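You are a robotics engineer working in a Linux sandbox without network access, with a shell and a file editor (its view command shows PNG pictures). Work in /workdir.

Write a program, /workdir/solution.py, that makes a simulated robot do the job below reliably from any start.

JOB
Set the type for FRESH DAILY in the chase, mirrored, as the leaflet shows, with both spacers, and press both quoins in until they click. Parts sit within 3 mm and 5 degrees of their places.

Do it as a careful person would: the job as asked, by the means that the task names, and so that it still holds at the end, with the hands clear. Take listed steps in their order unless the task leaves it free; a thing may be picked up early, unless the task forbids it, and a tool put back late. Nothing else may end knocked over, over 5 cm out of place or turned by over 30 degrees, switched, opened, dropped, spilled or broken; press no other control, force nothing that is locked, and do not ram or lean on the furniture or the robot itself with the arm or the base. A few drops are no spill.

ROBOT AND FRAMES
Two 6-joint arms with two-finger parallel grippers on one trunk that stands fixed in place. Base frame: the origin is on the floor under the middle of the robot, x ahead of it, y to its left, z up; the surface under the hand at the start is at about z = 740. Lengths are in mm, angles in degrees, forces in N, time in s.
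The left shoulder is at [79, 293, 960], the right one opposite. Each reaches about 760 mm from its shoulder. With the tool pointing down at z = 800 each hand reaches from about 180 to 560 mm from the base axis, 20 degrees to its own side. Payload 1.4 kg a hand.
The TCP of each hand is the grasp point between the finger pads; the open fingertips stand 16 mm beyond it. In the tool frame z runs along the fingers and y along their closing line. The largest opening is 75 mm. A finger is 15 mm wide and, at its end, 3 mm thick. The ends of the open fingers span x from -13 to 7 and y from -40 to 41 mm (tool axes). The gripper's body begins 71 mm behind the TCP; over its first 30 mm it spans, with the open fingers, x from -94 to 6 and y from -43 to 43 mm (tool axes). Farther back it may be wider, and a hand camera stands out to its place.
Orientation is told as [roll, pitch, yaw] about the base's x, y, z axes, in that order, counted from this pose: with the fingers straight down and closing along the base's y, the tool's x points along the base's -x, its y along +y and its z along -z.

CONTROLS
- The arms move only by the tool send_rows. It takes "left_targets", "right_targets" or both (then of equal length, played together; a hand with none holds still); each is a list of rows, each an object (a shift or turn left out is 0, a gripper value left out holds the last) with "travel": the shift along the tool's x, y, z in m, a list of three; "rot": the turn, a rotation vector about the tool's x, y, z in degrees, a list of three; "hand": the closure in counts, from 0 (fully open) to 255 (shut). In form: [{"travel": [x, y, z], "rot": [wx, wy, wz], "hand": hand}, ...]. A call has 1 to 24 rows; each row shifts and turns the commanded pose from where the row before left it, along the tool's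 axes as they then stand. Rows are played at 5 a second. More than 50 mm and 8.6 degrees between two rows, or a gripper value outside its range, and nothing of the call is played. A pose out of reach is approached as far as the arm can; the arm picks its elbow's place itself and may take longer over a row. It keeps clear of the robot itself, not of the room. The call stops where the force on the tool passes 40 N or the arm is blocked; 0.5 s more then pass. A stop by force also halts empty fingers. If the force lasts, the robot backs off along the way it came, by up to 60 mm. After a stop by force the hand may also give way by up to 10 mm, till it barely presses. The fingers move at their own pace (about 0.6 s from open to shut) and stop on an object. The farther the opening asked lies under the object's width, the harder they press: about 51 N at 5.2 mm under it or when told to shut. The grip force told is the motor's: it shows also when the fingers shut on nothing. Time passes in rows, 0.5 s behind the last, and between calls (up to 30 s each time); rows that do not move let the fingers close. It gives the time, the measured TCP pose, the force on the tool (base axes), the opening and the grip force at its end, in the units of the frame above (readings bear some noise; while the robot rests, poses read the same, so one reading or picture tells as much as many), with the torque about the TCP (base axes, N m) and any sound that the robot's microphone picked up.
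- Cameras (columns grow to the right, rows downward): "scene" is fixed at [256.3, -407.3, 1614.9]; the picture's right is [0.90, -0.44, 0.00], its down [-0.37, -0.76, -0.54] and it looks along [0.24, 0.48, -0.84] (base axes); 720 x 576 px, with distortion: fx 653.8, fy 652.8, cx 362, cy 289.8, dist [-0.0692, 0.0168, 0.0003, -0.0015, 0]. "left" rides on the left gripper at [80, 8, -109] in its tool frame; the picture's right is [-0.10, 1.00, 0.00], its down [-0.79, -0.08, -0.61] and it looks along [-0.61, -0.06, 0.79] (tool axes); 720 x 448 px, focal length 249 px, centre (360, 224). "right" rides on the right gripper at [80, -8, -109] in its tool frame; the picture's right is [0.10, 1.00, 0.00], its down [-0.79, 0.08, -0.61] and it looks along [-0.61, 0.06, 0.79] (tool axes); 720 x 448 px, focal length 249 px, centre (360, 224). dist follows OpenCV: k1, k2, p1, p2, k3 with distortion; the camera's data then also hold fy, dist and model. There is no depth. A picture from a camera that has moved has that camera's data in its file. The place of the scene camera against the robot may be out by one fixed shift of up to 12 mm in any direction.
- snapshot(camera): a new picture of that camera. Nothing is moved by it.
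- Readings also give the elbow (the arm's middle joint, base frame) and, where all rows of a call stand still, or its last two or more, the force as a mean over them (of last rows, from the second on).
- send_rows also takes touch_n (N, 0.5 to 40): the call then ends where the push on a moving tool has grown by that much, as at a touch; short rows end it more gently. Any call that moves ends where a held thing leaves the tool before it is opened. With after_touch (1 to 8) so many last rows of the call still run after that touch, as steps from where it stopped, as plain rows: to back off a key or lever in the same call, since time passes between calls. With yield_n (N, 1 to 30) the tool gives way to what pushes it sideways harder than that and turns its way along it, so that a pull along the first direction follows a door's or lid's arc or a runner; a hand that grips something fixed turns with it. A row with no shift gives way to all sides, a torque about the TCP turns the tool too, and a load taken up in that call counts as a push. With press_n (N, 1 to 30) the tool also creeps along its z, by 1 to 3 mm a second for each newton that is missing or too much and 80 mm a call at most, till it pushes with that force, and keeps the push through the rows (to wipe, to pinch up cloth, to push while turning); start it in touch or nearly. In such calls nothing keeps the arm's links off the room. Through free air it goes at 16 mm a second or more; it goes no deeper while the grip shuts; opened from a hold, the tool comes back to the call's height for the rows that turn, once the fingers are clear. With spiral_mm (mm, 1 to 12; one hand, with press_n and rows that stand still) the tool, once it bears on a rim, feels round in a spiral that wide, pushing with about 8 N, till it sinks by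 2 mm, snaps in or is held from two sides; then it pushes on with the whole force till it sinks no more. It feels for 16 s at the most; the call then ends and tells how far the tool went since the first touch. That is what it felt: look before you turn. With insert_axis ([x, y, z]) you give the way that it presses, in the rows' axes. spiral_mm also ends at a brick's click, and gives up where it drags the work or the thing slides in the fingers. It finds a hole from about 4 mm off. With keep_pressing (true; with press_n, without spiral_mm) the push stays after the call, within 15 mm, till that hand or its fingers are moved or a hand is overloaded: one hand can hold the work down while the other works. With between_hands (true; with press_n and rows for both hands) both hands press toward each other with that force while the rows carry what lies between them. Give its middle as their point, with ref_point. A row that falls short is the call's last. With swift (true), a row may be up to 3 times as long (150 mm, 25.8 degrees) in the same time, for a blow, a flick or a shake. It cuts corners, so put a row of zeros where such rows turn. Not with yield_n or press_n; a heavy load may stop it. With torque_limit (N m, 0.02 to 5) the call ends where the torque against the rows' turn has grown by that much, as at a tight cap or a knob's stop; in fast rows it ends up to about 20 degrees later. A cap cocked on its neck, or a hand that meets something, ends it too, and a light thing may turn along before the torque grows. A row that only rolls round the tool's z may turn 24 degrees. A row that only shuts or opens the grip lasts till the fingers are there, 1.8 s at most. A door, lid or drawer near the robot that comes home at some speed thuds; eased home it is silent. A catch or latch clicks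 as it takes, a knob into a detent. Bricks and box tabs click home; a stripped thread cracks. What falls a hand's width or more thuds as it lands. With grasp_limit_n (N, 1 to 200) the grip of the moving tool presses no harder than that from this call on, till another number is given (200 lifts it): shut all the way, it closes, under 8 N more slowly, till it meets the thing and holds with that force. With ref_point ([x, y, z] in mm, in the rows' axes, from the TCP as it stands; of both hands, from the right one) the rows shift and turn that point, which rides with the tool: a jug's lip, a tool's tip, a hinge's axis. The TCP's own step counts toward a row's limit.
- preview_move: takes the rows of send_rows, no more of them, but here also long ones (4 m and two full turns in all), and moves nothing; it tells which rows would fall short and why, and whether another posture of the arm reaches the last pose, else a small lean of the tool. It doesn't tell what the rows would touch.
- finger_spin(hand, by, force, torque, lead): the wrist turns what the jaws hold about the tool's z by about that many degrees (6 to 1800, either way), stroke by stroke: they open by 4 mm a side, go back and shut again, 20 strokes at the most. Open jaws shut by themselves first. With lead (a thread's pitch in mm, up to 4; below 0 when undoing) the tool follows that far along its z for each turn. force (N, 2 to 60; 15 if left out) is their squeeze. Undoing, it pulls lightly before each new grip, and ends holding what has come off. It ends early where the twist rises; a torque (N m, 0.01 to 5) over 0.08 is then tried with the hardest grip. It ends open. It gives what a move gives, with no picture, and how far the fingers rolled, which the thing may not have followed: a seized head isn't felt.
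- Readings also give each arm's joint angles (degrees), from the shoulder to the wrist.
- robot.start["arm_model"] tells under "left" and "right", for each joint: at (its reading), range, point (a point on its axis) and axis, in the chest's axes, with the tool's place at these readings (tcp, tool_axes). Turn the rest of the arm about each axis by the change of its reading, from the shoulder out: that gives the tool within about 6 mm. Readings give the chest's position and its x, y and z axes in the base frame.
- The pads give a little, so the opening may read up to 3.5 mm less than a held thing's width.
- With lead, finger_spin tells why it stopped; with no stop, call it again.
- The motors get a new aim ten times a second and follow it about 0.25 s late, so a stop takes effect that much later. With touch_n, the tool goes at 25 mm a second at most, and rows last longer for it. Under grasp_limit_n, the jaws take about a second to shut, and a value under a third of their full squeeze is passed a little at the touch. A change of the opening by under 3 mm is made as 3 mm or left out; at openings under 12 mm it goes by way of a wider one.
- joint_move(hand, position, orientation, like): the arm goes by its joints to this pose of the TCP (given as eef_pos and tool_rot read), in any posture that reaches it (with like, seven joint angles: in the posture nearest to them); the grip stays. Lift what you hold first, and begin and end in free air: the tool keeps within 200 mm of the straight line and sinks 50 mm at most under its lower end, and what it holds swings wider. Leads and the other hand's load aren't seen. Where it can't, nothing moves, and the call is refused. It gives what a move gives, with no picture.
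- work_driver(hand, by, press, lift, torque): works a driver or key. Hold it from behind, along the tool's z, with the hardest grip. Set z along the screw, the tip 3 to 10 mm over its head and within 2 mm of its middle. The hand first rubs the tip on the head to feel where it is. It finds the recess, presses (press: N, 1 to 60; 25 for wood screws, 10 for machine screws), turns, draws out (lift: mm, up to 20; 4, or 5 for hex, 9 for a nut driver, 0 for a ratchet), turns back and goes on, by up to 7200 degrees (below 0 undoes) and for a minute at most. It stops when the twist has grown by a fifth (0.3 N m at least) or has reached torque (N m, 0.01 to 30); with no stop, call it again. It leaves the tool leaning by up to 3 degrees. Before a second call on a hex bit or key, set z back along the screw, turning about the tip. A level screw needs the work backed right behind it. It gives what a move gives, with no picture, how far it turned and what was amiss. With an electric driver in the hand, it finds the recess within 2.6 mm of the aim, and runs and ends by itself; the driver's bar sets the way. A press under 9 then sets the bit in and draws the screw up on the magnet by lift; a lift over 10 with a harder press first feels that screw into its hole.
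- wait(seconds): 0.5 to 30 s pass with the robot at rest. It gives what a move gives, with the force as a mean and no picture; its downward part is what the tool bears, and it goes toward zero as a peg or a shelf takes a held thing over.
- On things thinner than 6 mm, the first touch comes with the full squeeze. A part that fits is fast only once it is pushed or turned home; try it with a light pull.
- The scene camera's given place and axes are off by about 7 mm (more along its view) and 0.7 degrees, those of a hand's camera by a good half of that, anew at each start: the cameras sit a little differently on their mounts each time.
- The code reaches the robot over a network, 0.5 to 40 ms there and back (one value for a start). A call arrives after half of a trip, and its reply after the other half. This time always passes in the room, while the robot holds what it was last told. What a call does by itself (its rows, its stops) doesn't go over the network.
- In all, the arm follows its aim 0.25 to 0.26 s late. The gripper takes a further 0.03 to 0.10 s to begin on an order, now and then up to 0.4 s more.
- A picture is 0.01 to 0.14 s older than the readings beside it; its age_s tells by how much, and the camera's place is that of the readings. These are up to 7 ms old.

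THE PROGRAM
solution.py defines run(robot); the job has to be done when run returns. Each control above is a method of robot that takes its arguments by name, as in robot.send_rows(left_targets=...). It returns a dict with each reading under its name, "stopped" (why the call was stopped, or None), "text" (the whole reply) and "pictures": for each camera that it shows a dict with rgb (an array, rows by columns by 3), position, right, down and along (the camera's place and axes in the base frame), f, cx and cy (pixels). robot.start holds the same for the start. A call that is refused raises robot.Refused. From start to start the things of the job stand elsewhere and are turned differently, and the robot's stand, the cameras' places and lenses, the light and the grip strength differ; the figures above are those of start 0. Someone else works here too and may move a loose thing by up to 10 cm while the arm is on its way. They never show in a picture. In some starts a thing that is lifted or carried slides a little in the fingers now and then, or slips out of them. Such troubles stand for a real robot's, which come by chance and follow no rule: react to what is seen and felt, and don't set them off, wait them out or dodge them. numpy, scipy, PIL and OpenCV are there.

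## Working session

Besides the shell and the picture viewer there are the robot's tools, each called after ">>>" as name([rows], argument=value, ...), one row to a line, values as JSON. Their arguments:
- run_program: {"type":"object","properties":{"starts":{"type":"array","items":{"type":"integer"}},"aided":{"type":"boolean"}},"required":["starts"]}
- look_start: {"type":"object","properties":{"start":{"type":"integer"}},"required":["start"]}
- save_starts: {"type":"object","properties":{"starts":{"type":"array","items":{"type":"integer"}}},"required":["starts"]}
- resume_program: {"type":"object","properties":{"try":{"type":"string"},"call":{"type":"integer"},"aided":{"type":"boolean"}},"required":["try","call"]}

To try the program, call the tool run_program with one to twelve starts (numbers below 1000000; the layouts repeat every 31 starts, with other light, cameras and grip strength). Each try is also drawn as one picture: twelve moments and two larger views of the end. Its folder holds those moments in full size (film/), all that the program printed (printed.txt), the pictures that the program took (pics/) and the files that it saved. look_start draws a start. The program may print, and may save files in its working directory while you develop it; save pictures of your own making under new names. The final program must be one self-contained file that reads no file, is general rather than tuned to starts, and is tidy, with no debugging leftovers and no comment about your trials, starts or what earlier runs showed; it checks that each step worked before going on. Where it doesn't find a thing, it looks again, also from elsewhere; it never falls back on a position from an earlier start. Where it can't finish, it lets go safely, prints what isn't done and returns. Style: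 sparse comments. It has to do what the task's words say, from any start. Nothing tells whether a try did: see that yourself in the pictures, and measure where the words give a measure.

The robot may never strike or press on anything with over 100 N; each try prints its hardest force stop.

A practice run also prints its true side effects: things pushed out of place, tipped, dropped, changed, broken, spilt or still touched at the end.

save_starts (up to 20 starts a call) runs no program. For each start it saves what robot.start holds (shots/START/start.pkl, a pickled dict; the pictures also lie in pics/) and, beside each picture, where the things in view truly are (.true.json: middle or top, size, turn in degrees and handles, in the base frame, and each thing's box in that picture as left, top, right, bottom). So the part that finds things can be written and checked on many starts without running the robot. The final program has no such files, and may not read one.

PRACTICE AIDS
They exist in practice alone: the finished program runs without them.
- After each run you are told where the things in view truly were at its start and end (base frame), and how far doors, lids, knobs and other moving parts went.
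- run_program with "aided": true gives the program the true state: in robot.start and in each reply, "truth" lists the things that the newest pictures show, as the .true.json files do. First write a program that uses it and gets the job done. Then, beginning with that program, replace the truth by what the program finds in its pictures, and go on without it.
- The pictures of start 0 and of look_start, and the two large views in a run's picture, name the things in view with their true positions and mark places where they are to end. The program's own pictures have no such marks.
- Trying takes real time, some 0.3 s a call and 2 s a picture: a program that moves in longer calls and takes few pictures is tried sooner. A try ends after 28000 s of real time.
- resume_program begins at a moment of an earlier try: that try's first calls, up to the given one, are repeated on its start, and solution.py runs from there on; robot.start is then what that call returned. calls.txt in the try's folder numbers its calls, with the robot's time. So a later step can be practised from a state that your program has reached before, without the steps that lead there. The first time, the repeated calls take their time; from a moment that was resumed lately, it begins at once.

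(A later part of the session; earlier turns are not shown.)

```bash
cd /workdir && wc -l src/* && cat src/10_geom.py src/20_shapes.py src/70_plan.py
```

```text
  131 src/10_geom.py
  242 src/20_shapes.py
  226 src/30_view.py
  252 src/40_find.py
  179 src/50_arm.py
  236 src/60_scene.py
  196 src/70_plan.py
  520 src/80_job.py
 1982 total
"""Sets FRESH DAILY in the chase and locks it with the two quoins.

Lengths are in mm, angles in degrees, poses are 4 x 4 matrices in the base frame.
"""
import collections
import functools
import itertools
import re

import cv2
import numpy as np
from scipy.spatial.transform import Rotation

TABLE = 740.0
UP = np.array([0.0, 0.0, 1.0])


# ---------------------------------------------------------------- poses

def turn(axis, degrees):
    a = np.radians(degrees)
    i, j = {"x": (1, 2), "y": (2, 0), "z": (0, 1)}[axis]
    T = np.zeros(np.shape(a) + (4, 4)) + np.eye(4)
    T[..., i, i] = T[..., j, j] = np.cos(a)
    T[..., j, i], T[..., i, j] = np.sin(a), -np.sin(a)
    return T


def shift(x=0.0, y=0.0, z=0.0):
    p = np.stack(np.broadcast_arrays(x, y, z), -1)
    T = np.zeros(p.shape[:-1] + (4, 4)) + np.eye(4)
    T[..., :3, 3] = p
    return T


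def frame(R, p):
    T = shift(*p)
    T[:3, :3] = R
    return T


inv = np.linalg.inv


def norm(v):
    return np.linalg.norm(v, axis=-1)


def unit(v):
    return v / np.maximum(norm(v), 1e-9)[..., None]


def ramp(x, zero, one):
    return np.clip((x - zero) / (one - zero), 0, 1)


def carry(T, points):
    return points @ np.swapaxes(T[..., :3, :3], -1, -2) + T[..., None, :3, 3]


def moved(T, step):
    """T shifted by step[:3] and turned about its own origin by step[3:], in base axes."""
    return frame(Rotation.from_rotvec(step[3:], degrees=True).as_matrix() @ T[:3, :3], T[:3, 3] + step[:3])


def between(A, B):
    """The step that takes A to B."""
    return np.r_[B[:3, 3] - A[:3, 3], Rotation.from_matrix(B[:3, :3] @ A[:3, :3].T).as_rotvec(degrees=True)]


def blend(A, B, t):
    return moved(A, t * between(A, B))


def heading(v):
    return np.degrees(np.arctan2(v[..., 1], v[..., 0]))


def stiffness(sigmas, axes=np.eye(3), pivot=np.zeros(3)):
    """Information matrix of a pose that is known to these sigmas along the axes, at the pivot."""
    M = np.kron(np.eye(2), axes.T)
    M[:3, 3:] = axes.T @ np.radians(np.cross(np.eye(3), pivot).T)
    M /= np.array(sigmas, float)[:, None]
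    return M.T @ M


# ---------------------------------------------------------------- arm kinematics

SIDE = {"left": 1.0, "right": -1.0}
DOWN = np.diag([-1.0, 1.0, -1.0, 1.0])
UPPER_ARM, FOREARM, FOREARM_BEND, WRIST_DROP, SHOULDER_OUT = 264.0, 252.24, 13.76, 74.0, 20.0
WRIST_TO_TCP = np.array([44.0, 0.0, 166.3])
JOINT_RANGE = np.array([[-148, -88, 2, -88, 2, -118], [173, 118, 175, 88, 178, 118]], float)


def shoulder(side):
    return np.array([60.0, 300.0 * side, 960.0])


def forward(side, q):
    return (shift(*shoulder(side)) @ turn("z", -side * q[..., 0]) @ shift(x=SHOULDER_OUT)
            @ turn("y", q[..., 1]) @ shift(z=UPPER_ARM)
            @ turn("y", q[..., 2] - FOREARM_BEND) @ shift(z=FOREARM)
            @ turn("y", q[..., 3] + FOREARM_BEND - 180) @ shift(z=-WRIST_DROP)
            @ turn("x", side * (q[..., 4] - 90)) @ turn("z", side * q[..., 5]) @ DOWN @ shift(*WRIST_TO_TCP))


def inverse(side, T):
    """Joint angles for tool poses, and how much farther the arm could stretch."""
    wrist = T[..., :3, 3] - T[..., :3, :3] @ WRIST_TO_TCP - shoulder(side)
    azimuth = heading(wrist)
    local = turn("z", -azimuth) @ T
    pitch = np.arctan2(-local[..., 0, 2], -local[..., 2, 2])
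    swing = np.degrees(np.arcsin(np.clip(local[..., 1, 2], -1, 1)))
    roll = heading((turn("x", -swing) @ turn("y", -np.degrees(pitch)) @ local @ DOWN)[..., :3, 0])
    out = norm(wrist[..., :2]) - SHOULDER_OUT + WRIST_DROP * np.sin(pitch)
    up = wrist[..., 2] + WRIST_DROP * np.cos(pitch)
    span = np.hypot(out, up)
    bend = np.arccos(np.clip((span ** 2 - UPPER_ARM ** 2 - FOREARM ** 2) / (2 * UPPER_ARM * FOREARM), -1, 1))
    lift = np.degrees(np.arctan2(out, up) - np.arctan2(FOREARM * np.sin(bend), UPPER_ARM + FOREARM * np.cos(bend)))
    elbow = np.degrees(bend) + FOREARM_BEND
    q = [-side * azimuth, lift, elbow, np.degrees(pitch) + 180 - lift - elbow, 90 + side * swing, side * roll]
    return np.stack(q, -1), UPPER_ARM + FOREARM - span


def jacobian(side, q, tool=np.eye(4)):
    """Step of a frame that rides with the tool for one degree of each joint."""
    poses = forward(side, q + np.vstack([np.zeros(6), 0.01 * np.eye(6)])) @ tool
    return np.array([between(poses[0], T) for T in poses[1:]]).T * 100


# ---------------------------------------------------------------- shapes

MATERIALS = WOOD, RED, DARK, BRIGHT, BRASS, BARE = range(6)
CORNERS = np.array(list(itertools.product((1, -1), repeat=3)))


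def planes_of(lo, hi):
    return np.c_[np.vstack([np.eye(3), -np.eye(3)]), np.r_[-np.array(hi), lo]]


class Shape:
    """Edge samples to match with pictures, and convex solids that hide what lies behind them."""

    def __init__(self, half=(0, 0, 0), symmetries=()):
        self.half = np.array(half, float)
        self.symmetries = [np.eye(4)] + [turn(axis, 180) for axis in symmetries]
        self.points, self.tangents = np.zeros((0, 3)), np.zeros((0, 3))
        self.normals, self.across = np.zeros((0, 2, 3)), np.zeros((0, 2, 3))
        self.material, self.weights = np.zeros(0, int), np.zeros((0, 3))
        self.solids = np.zeros((0, 6, 4))

    def add_samples(self, points, **values):
        """across leads over the two faces at an edge; weights are for the first, the second or both in view."""
        for name, value in dict(values, points=points).items():
            old = getattr(self, name)
            setattr(self, name, np.concatenate([old, np.broadcast_to(value, (len(points),) + old.shape[1:])]))

    def add_edge(self, a, b, normals, across, material, weights):
        a, b = np.array(a, float), np.array(b, float)
        length = norm(b - a)
        count = max(1, int((length - 1) / 2.5))
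        along = length / 2 + (np.arange(count) - (count - 1) / 2) * 2.5
        self.add_samples(a + along[:, None] * unit(b - a), tangents=unit(b - a), normals=normals,
                         across=across, material=material, weights=weights)

    def add_solid(self, planes):
        self.solids = np.concatenate([self.solids, [planes]])

    def add_box(self, lo, hi, material, crease, bevel):
        self.add_solid(planes_of(lo, hi))
        ends, axes = np.array([lo + bevel, hi - bevel]), np.eye(3)
        size = ends[1] - ends[0]
        for (i, j), si, sj in itertools.product(((0, 1), (0, 2), (1, 2)), (0, 1), (0, 1)):
            edge = ends.copy()
            edge[:, i], edge[:, j] = ends[si, i], ends[sj, j]
            n, m = axes[i] * (2 * si - 1), axes[j] * (2 * sj - 1)
            self.add_edge(*edge, (n, m), (-m * size[j], -n * size[i]), material, (1, 1, crease))
        return self


def arc(x, y, rx, ry, start, end):
    return [(x + rx * np.cos(a), y + ry * np.sin(a)) for a in np.radians(np.linspace(start, end, 25))]


def stem(x):
    return [(x, -15), (x, 15)]


# Each letter's block width and the middle lines of its strokes, as seen on the block (mirrored).
TYPE_CASE = {
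    "F": (22, [stem(6.5), [(9, 12.5), (-9, 12.5)], [(9, 0), (-6, 0)]]),
    "R": (26, [stem(8.5), [(11, 12.5), *arc(-1, 6.25, 7.5, 6.25, 90, 270), (11, 0)], [(0, 0), (-9.5, -14)]]),
    "E": (24, [stem(7.5), [(10, 12.5), (-10, 12.5)], [(10, 0), (-7, 0)], [(10, -12.5), (-10, -12.5)]]),
    "S": (24, [arc(0, 6.25, 7.5, 6.25, 170, -90), arc(0, -6.25, 7.5, 6.25, 90, 350)]),
    "H": (28, [stem(9.5), stem(-9.5), [(12, 0), (-12, 0)]]),
    "D": (27, [stem(9), [(11.5, 12.5), *arc(3, 0, 12, 12.5, 90, 270), (11.5, -12.5)]]),
    "A": (30, [[(0, 14.3), (11, -14.3)], [(0, 14.3), (-11, -14.3)], [(7, -5), (-7, -5)]]),
    "I": (15, [stem(0)]),
    "L": (22, [stem(6.5), [(9, -12.5), (-9, -12.5)]]),
    "Y": (30, [[(0, 0), (0, -15)], [(0, -1), (11.3, 14.3)], [(0, -1), (-11.3, 14.3)]]),
    "P": (26, [stem(8.5), [(11, 12.5), *arc(-1, 5.5, 7.5, 7, 90, 270), (11, -1.5)]]),
    "T": (26, [stem(0), [(11, 12.5), (-11, 12.5)]]),
}
FACE, RELIEF = 13.8, 3.25


def glyph_picture(strokes):
    """The glyph at 10 pixels a millimetre; columns run along the block's x and rows along its y."""
    picture = np.zeros((481, 481), np.uint8)
    for stroke in strokes:
        line = np.array(stroke, float)[:, ::-1] * [0.983, -0.983]
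        steps = unit(np.diff(line, axis=0))
        side = unit(np.vstack([steps, steps[-1:]]) + np.vstack([steps[:1], steps]))[:, ::-1] * [2.33, -2.33]
        outline = np.vstack([line + side, (line - side)[::-1]])
        cv2.fillPoly(picture, [np.int32(np.round((outline + 24) * 160))], 1, shift=4)
    return picture


def letter_shape(name):
    width, strokes = TYPE_CASE[name]
    shape = Shape((18, width / 2, FACE), "z" if name in "SHI" else "")
    shape.add_box(-shape.half, shape.half - RELIEF * UP, WOOD, 0.7, 0.13)
    shape.glyph = glyph_picture(strokes)
    for contour in cv2.findContours(shape.glyph, cv2.RETR_LIST, cv2.CHAIN_APPROX_NONE)[0]:
        line = np.c_[contour[:, 0] / 10 - 24, np.full(len(contour), FACE)]
        ahead, behind = unit(np.roll(line, -10, 0) - line), unit(line - np.roll(line, 10, 0))
        keep = np.flatnonzero((ahead * behind).sum(1) > 0.93)[::16]
        tangents = unit(ahead + behind)[keep]
        outward = np.cross(UP, tangents)
        for sign in (1, -1):
            face = np.broadcast_to(sign * UP, outward.shape)
            shape.add_samples(line[keep] - (sign < 0) * RELIEF * UP, tangents=tangents,
                              normals=np.stack([face, outward], 1), across=np.stack([-outward, -face], 1) * 5,
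                              material=RED, weights=(1, 0.5, 0) if sign > 0 else (0, 0.7, 0))
    return shape


def bar_shape(half, material, bevel=0.08):
    shape = Shape(half, "xyz")
    return shape.add_box(-shape.half, shape.half, material, 0.6, bevel)


BOSS = 1.5


def quoin_shape():
    shape = Shape((19, 9, 12), "z")
    return shape.add_box(-shape.half, shape.half - BOSS * UP, BRIGHT, 1, 0.08)


BED, RIM = 8.0, 18.0
CHASE_OUT, CHASE_IN = (62.2, 95.4), (46.33, 79.45)
END_NOTCH, SIDE_NOTCH = (9.6, 85.9), (51.9, -45.8, -61.0)


def chase_shape():
    (a, b), (c, d), (e, f), (g, h, k) = CHASE_OUT, CHASE_IN, END_NOTCH, SIDE_NOTCH
    shape = Shape((a, b, RIM))
    walls = [(0, f, b), (e, d, b), (c, h, b), (g, -b, b), (c, -b, k), (0, -b, -d)]
    for (x, y0, y1), s in itertools.product(walls, (1, -1)):
        shape.add_solid(planes_of((min(s * x, s * a), y0, 0), (max(s * x, s * a), y1, RIM)))
    inner = [(e, f), (e, d), (c, d), (c, h), (g, h), (g, k), (c, k), (c, -d)]
    inner += [(-x, y) for x, y in reversed(inner)]
    for outline in ([(a, b), (-a, b), (-a, -b), (a, -b)], inner):
        for p, q in zip(outline, outline[1:] + outline[:1]):
            out = np.cross(unit(np.r_[np.subtract(q, p), 0]), UP)
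            shape.add_edge((*p, RIM), (*q, RIM), (UP, out), (-10 * out, -10 * UP), DARK,
                           (1, 0, 0.2 if outline is inner else 0.8))
            if outline is inner:
                shape.add_edge((*p, BED), (*q, BED), (-UP, out), (-10 * out, 10 * UP), DARK, (0, 0.8, 0))
    return shape


SHAPES = {name: letter_shape(name) for name in TYPE_CASE}
SHAPES.update({"long spacer": bar_shape((9, 65.5, 6.45), BRASS), "short spacer": bar_shape((51, 7, 6.45), DARK, 0.16),
               "quoin": quoin_shape(), "chase": chase_shape()})

# Sections of a finger in tool axes: z, x of its front and back, y of its pad and outside from the opening.
FINGER = np.array([[16, 5.5, -5.4, 0, 2.7], [4, 5.5, -16.5, 0, 4.9], [-6, 5.6, -25.4, 0.5, 6.5],
                   [-13, 6.2, -31.4, 0.9, 7.6], [-29, 6, -45.6, 1.8, 14.7], [-44, 6, -60.2, 3, 21],
                   [-58, 6, -78, 3.5, 27]])


def hand_shape(opening):
    shape = Shape()
    shape.add_solid(planes_of((-94, -48, -190), (7, 48, -58)))
    for side in (1, -1):
        z, front, back, pad, outside = FINGER.T
        pad, outside = side * (opening / 2 + pad), side * (opening / 2 + outside)
        rails = [np.c_[front, pad, z], np.c_[front, outside, z], np.c_[back, outside, z], np.c_[back, pad, z]]
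        for i in range(len(FINGER) - 1):
            ring = np.array([rail[i] for rail in rails])
            runs = np.array([rail[i + 1] for rail in rails]) - ring
            sides = np.roll(ring, -1, 0) - ring
            normals = unit(side * np.cross(runs, sides))
            shape.add_solid(np.vstack([np.c_[normals, -(normals * ring).sum(1)], (0, 0, 1, -z[i]), (0, 0, -1, z[i + 1])]))
            for k in (1, 3)[:5 - i]:
                shape.add_edge(ring[k], ring[k] + runs[k], normals[[k - 1, k]], (-sides[k - 1], sides[k]), DARK, (1, 1, 0))
            if i == 0:
                for k in (0, 3):
                    shape.add_edge(ring[k], ring[k] + sides[k], (normals[k], UP), (runs[k], -normals[k]), DARK, (1, 0, 0))
    return shape


@functools.cache
def hand_points(width, spare):
    """Points all over a hand whose fingers move between the width and that much more."""
    points = []
    for z in (16, 14, 12, 9, 6, 2, -3, -9, -16, -25, -35, -46, -58):
        front, back, pad, outside = (np.interp(-z, -FINGER[:, 0], column) for column in FINGER.T[1:])
        for x, y in itertools.product(np.linspace(front, back, 3 if z > 10 else 5), (pad, outside + spare / 2)):
            points += [(x, width / 2 + y, z), (x, -width / 2 - y, z)]
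    return np.vstack([points, HAND_BODY, HAND_TIPS])


TIP = shift(z=16.0)
CAMERA_BOX = np.array(list(itertools.product((-14, 14), (-22, 0, 22), (3, -26)))) @ turn("y", -37.6)[:3, :3].T + (80, 0, -109)
HAND_TIPS = np.vstack([CAMERA_BOX, CORNERS * (45, 45, 60) + (-44, 0, -170), [(-94, 43, -71), (-94, -43, -71)]])
HAND_BODY = np.array(list(itertools.product((-94, 7), range(-48, 49, 16), (-71, -100))))
PLATE_EDGE = np.array([146.0, 861.0])  # x and z of the front edge of the plate that carries the arms


def plate_gap(poses):
    """How much nearer to its own plate the robot would let the hand come."""
    gaps = []
    for points, margin in ((CAMERA_BOX, 1), (HAND_BODY[abs(HAND_BODY[:, 1]) % 48 == 0], 30)):
        beyond = carry(poses, points)[..., ::2] - PLATE_EDGE
        gaps.append((norm(np.maximum(beyond, 0)) + np.minimum(beyond.max(-1), 0)).min(-1) - margin)
    return np.minimum(*gaps)


def clearance(points, things):
    """The least distance of each cloud of points from the things; below zero where it cuts into one."""
    least = np.full(points.shape[:-2], 99.0)
    flat = points.reshape(-1, 3).astype(np.float32)
    for thing in things:
        local = carry(inv(thing.pose).astype(np.float32), flat)
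        near = np.flatnonzero((abs(local) < thing.shape.half + 30).all(1))
        for planes in thing.shape.solids:
            gaps = (planes[:, :3] @ local[near].T + planes[:, 3:]).max(0)
            np.minimum.at(least.reshape(-1), near // points.shape[-2], gaps)
    return least


class Thing:
    """A shape at a pose. With info set, a fit may move it against that stiffness."""

    def __init__(self, kind, pose, shape=None):
        self.kind, self.pose, self.shape = kind, pose, shape or SHAPES[kind]
        self.info = None
        self.slot, self.failures = None, []
        self.support = self.seen = self.score = self.clarity = self.boss = 0.0

    @property
    def place(self):
        return self.pose[:3, 3]

    @property
    def bottom(self):
        return self.place[2] - abs(self.pose[2, :3]) @ self.shape.half

    @property
    def flat(self):
        return abs(self.pose[2, :3]).max() > 0.9999

    def corners(self):
        return carry(self.pose, CORNERS * self.shape.half)

    def solids(self):
        return self.shape.solids @ inv(self.pose)


# ---------------------------------------------------------------- planning grasps and regrasps

TILTS = (-40, -30, -20, -10, 0, 10, 20, 27, 34, 41, 48, 54)
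SHALLOW, DEEP = 7.0, 12.0
PICK_SPARE = 14
DROPS = (0, 2, 4, 6, 8)
TRANSFER_COST = 8.0

Transfer = collections.namedtuple("Transfer", "arm grasp width spare put final")


def put_spare(part):
    """How far the fingers open in the chase. A finger between the quoins would spring the first one."""
    return 10 if part.kind == "quoin" else 4


def grasps_of(shape, rest):
    """Hand poses in a part's frame with their width and cost, for the part lying in this way."""
    half = abs(rest[:3, :3]) @ shape.half
    for yaw in (0, 90, 180, 270):
        along, across = half[:2] if yaw % 180 == 0 else half[1::-1]
        deep = min(DEEP, 2 * half[2] - 5)
        holds = [(deep, x) for x in ((0, -15, 15, -30, 30) if along > 25 else (0, -0.35 * along, 0.35 * along))]
        holds += [(SHALLOW, 0)] if deep == DEEP else []
        for tilt, (depth, x) in itertools.product(TILTS, holds if across < 22 else ()):
            centring = np.clip(depth * np.tan(np.radians(tilt - 21)) / 2, -0.3 * along, 0.3 * along)
            tip = shift(x + centring, 0, half[2] - depth + 5.4 * abs(np.sin(np.radians(tilt))))
            cost = ((tilt - 3) / 28) ** 2 + 2.5 * abs(x) / along + (depth < deep)
            yield inv(rest) @ turn("z", yaw) @ tip @ turn("y", -tilt) @ DOWN @ inv(TIP), round(2 * across), cost


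def skewed(grasp, width, cost):
    """Grasps that are not square to the faces, which will do for a move across the table."""
    for axis, angle in itertools.product("xz", (-18, -9, 9, 18)):
        yield grasp @ TIP @ turn(axis, angle) @ inv(TIP), width + abs(angle) // 4, cost + abs(angle) / 3


def leanings(pose, shape, angles):
    """The pose, and the same leant over by these angles with its lowest point as high, each with a cost."""
    yield pose, 0.0
    rest = rest_of(pose)
    for axis, angle, sign in itertools.product("xy", angles, (1, -1)):
        leant = pose @ inv(rest) @ turn(axis, sign * angle) @ rest
        yield shift(z=(abs(leant[2, :3]) - abs(pose[2, :3])) @ shape.half) @ leant, (angle / 9) ** 2


class Stations:
    """Poses at which a part may be taken or let go, with the cost of each arm and grasp there."""

    def __init__(self, planner, entries):
        self.planner = planner
        self.nodes, self.poses, price, self.spare = map(np.array, zip(*entries))
        self.checked = np.zeros(len(price), bool)
        self.costs = np.full((len(planner.arms), len(price), len(planner.grasps)), np.inf, np.float32)
        height = np.einsum("pk,gkj->pgj", self.poses[:, 2], planner.grasps)
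        lowest = (height[..., :3] @ HAND_TIPS.T).min(-1) + height[..., 3] - TABLE
        pose, grasp = np.nonzero(lowest > 9)
        tools = self.poses[pose] @ planner.grasps[grasp]
        tilt = np.degrees(np.arctan2(-tools[:, 2, 0], -tools[:, 2, 2]))
        poor_view = (0.45 if planner.part.kind in TYPE_CASE else 0.9) * np.maximum(abs(tilt + 5) - 17, 0)
        square = abs(planner.grasps[grasp, :3, 1]).max(1) > 0.995
        setting = np.where(self.spare[pose] == put_spare(planner.part), np.where(square, poor_view, np.inf), 0)
        for costs, arm in zip(self.costs, planner.arms):
            costs[pose, grasp] = price[pose] + arm.strain(tools) + setting + 3 * ramp(lowest[pose, grasp], 20, 9)

    def check(self, index):
        """Add the cost of coming near other things at one pose."""
        planner, spare = self.planner, self.spare[index]
        self.checked[index] = True
        least, ample = (0.3, 2.5) if spare < PICK_SPARE else (1.5, 7)
        for width in np.unique(planner.widths):
            rows = np.flatnonzero((planner.widths == width) & np.isfinite(self.costs[:, index]).any(0))
            local = hand_points(width, spare)
            points = carry(self.poses[index] @ planner.grasps[rows], local)
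            tips = local[:, 2] > -10
            gap = np.min([clearance(points[:, tips], planner.obstacles), clearance(points[:, ~tips], planner.obstacles) - 4,
                          clearance(points, planner.scene.walls) - 4], 0)
            fits = (gap > least) & (points[..., 2].min(1) > TABLE + 2.5)
            self.costs[:, index, rows] += np.where(fits, 3 * ramp(gap, ample, least) ** 2, np.inf)


class Planner:
    """Finds the cheapest chain of grasps that takes a part to its goal, if need be by way of the table."""

    START, GOAL = 0, 1

    def __init__(self, scene, arms, part, goal):
        self.scene, self.arms, self.part, self.goal = scene, arms, part, goal
        self.obstacles = [t for t in scene.things if t is not part]
        self.holder = next((arm for arm in arms if arm.held is part), None)
        now = rest_of(part.pose)
        self.rests = [now]
        if all((now @ S)[2, 2] < 0.5 for S in part.shape.symmetries):
            self.rests += [RESTS[0]] + ([RESTS[1], RESTS[4]] if now[2, 2] < -0.5 else [])

    def choose_among(self, grasps):
        if self.holder:
            grasps = grasps + [(inv(self.holder.grip), round(self.holder.opening + 1.2), 0)]
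        self.grasps, self.widths, prices = map(np.array, zip(*grasps))
        self.prices = np.tile(prices, (len(self.arms), 1))
        for failed in self.part.failures:
            alike = np.einsum("gij,ij->g", self.grasps[:, :3, :3], failed.grasp[:3, :3])
            self.prices[self.arms.index(failed.arm)] += 4 * ramp(alike, 2.7, 3)

    def on_table(self, rests, leans):
        """Picks and puts at free places, each pose with a node of its own."""
        place, shape = self.part.place, self.part.shape
        anchors = [place, *np.array([(400, 0), (300, 0), (450, 130), (450, -130), (380, 280), (380, -280)])]
        poses = [shift(*spot + abs(rest[2, :3]) @ shape.half * UP) @ turn("z", yaw) @ rest
                 for spot in self.scene.free_spots(self.part, anchors) for yaw in range(0, 360, 30) for rest in rests]
        picks = [(node, pose, 0, PICK_SPARE) for node, pose in enumerate(poses, 2)]
        puts = [(node, leant, price + norm(pose[:3, 3] - place) / 500, PICK_SPARE) for node, pose in enumerate(poses, 2)
                for leant, price in leanings(pose, shape, leans)]
        return picks, puts

    def search(self, picks, puts):
        picks, puts = Stations(self, picks), Stations(self, puts)
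        for _ in range(400):
            to_go = np.full(max(picks.nodes.max(), self.GOAL) + 1, np.inf, np.float32)
            to_go[self.GOAL] = 0
            for _ in range(5):
                onward = puts.costs + to_go[puts.nodes, None]
                whole = picks.costs + (onward.min(1) + self.prices + TRANSFER_COST)[:, None]
                np.minimum.at(to_go, picks.nodes, whole.min((0, 2)))
            if self.holder:
                whole[:, picks.nodes == self.START] = np.inf
                arm = self.arms.index(self.holder)
                whole[arm, 0, -1] = to_go[self.START] = onward[arm, :, -1].min() + TRANSFER_COST
                picks.checked[0] = True
            if np.isinf(to_go[self.START]):
                break
            node, route, settled = self.START, [], True
            while node != self.GOAL:
                rows = np.flatnonzero(picks.nodes == node)
                arm, row, grasp = np.unravel_index(whole[:, rows].argmin(), whole[:, rows].shape)
                pick, put = rows[row], onward[arm, :, grasp].argmin()
                node = puts.nodes[put]
                route.append(Transfer(self.arms[arm], self.grasps[grasp], self.widths[grasp],
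                                      picks.spare[pick], puts.poses[put], node == self.GOAL))
                for stations, index in ((picks, pick), (puts, put)):
                    if not stations.checked[index]:
                        stations.check(index)
                        settled = False
            if settled:
                return route, to_go[self.START]
        return [], np.inf

    def route(self):
        part = self.part
        self.choose_among([grasp for rest in self.rests for grasp in grasps_of(part.shape, rest)])
        picks = [(self.START, part.pose, 0, PICK_SPARE)]
        puts = [(self.GOAL, shift(z=drop) @ self.goal @ S, 0.3 * drop, put_spare(part))
                for S in part.shape.symmetries for drop in DROPS[:1 if part.kind == "quoin" else None]]
        route, cost = self.search(picks, puts)
        if cost > 2 * TRANSFER_COST + 3:
            more_picks, more_puts = self.on_table(self.rests, [12] * (len(self.rests) > 1))
            route = self.search(picks + more_picks, puts + more_puts)[0] or route
        return route

    def aside(self):
        """A way to any free place on the table, if need be with a poor grasp or a tumble."""
        grasps = list(grasps_of(self.part.shape, self.rests[0]))
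        self.choose_among([] if self.holder else grasps + [skew for grasp in grasps for skew in skewed(*grasp)])
        picks = [(self.START, self.part.pose, PICK_SPARE - spare, spare) for spare in (PICK_SPARE, 7)]
        puts = (self.on_table(RESTS, (12, 24, 36)) if self.holder else self.on_table(self.rests[:1], ()))[1]
        puts = [(self.GOAL, pose, price + 8 * (rest_of(pose) is not self.rests[0]) + 9 * (norm(pose[:3, 3] - self.part.place) < 30), spare)
                for _, pose, price, spare in puts]
        return [transfer._replace(final=False) for transfer in self.search(picks, puts)[0]] if puts else []


def outlook(scene, arms, spot, views):
    """The arm and the pose of its hand for a good sight of the spot, from elsewhere than the views."""
    yaws, tilts, backs = np.array(list(itertools.product(range(0, 360, 15), (-15, 0, 15), (0, 40, 80, 130, 190)))).T
    poses = shift(*spot[:2], TABLE + 115) @ turn("z", yaws) @ shift(-backs) @ turn("y", -tilts) @ DOWN
    price = backs / 40 + tilts / 30 + 99 * (clearance(carry(poses, hand_points(75, 0)), scene.walls) < 20)
    for view in views:
        price += 8 * ramp(norm((poses @ arms[0].mount)[:, :3, 3] - view.place), 150, 0)
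    costs = np.array([price + arm.strain(poses) + 3 * rank for rank, arm in enumerate(arms)])
    arm, best = np.unravel_index(costs.argmin(), costs.shape)
    if costs[arm, best] > 99:
        raise Mishap("no camera can get there")
    return arms[arm], poses[best]


def pointing(scene, arms, spot, ways):
    """The arm and the pose of its shut fingertips that best reach a spot and go on from it by these ways."""
    yaws, tilts = np.array(list(itertools.product(range(0, 360, 15), TILTS))).T
    tips = shift(*spot) @ turn("z", yaws + heading(scene.chase.pose[:3, 0])) @ turn("y", -tilts) @ DOWN
    points = carry(tips @ inv(TIP), hand_points(0, 0))
    gap = np.min([clearance(points + way, scene.things + scene.walls) for way in (0, *ways)], 0)
    price = ((tilts + 5) / 20) ** 2 + 6 * ramp(gap, 5, 0) ** 2 + 99 * (gap < -1.5) + (yaws % 90 > 0)
    costs = np.array([price + arm.strain(tips @ inv(TIP)) for arm in arms])
    arm, best = np.unravel_index(costs.argmin(), costs.shape)
    if costs[arm, best] > 99:
        raise Mishap("the fingers cannot get there")
    return arms[arm], tips[best]
```

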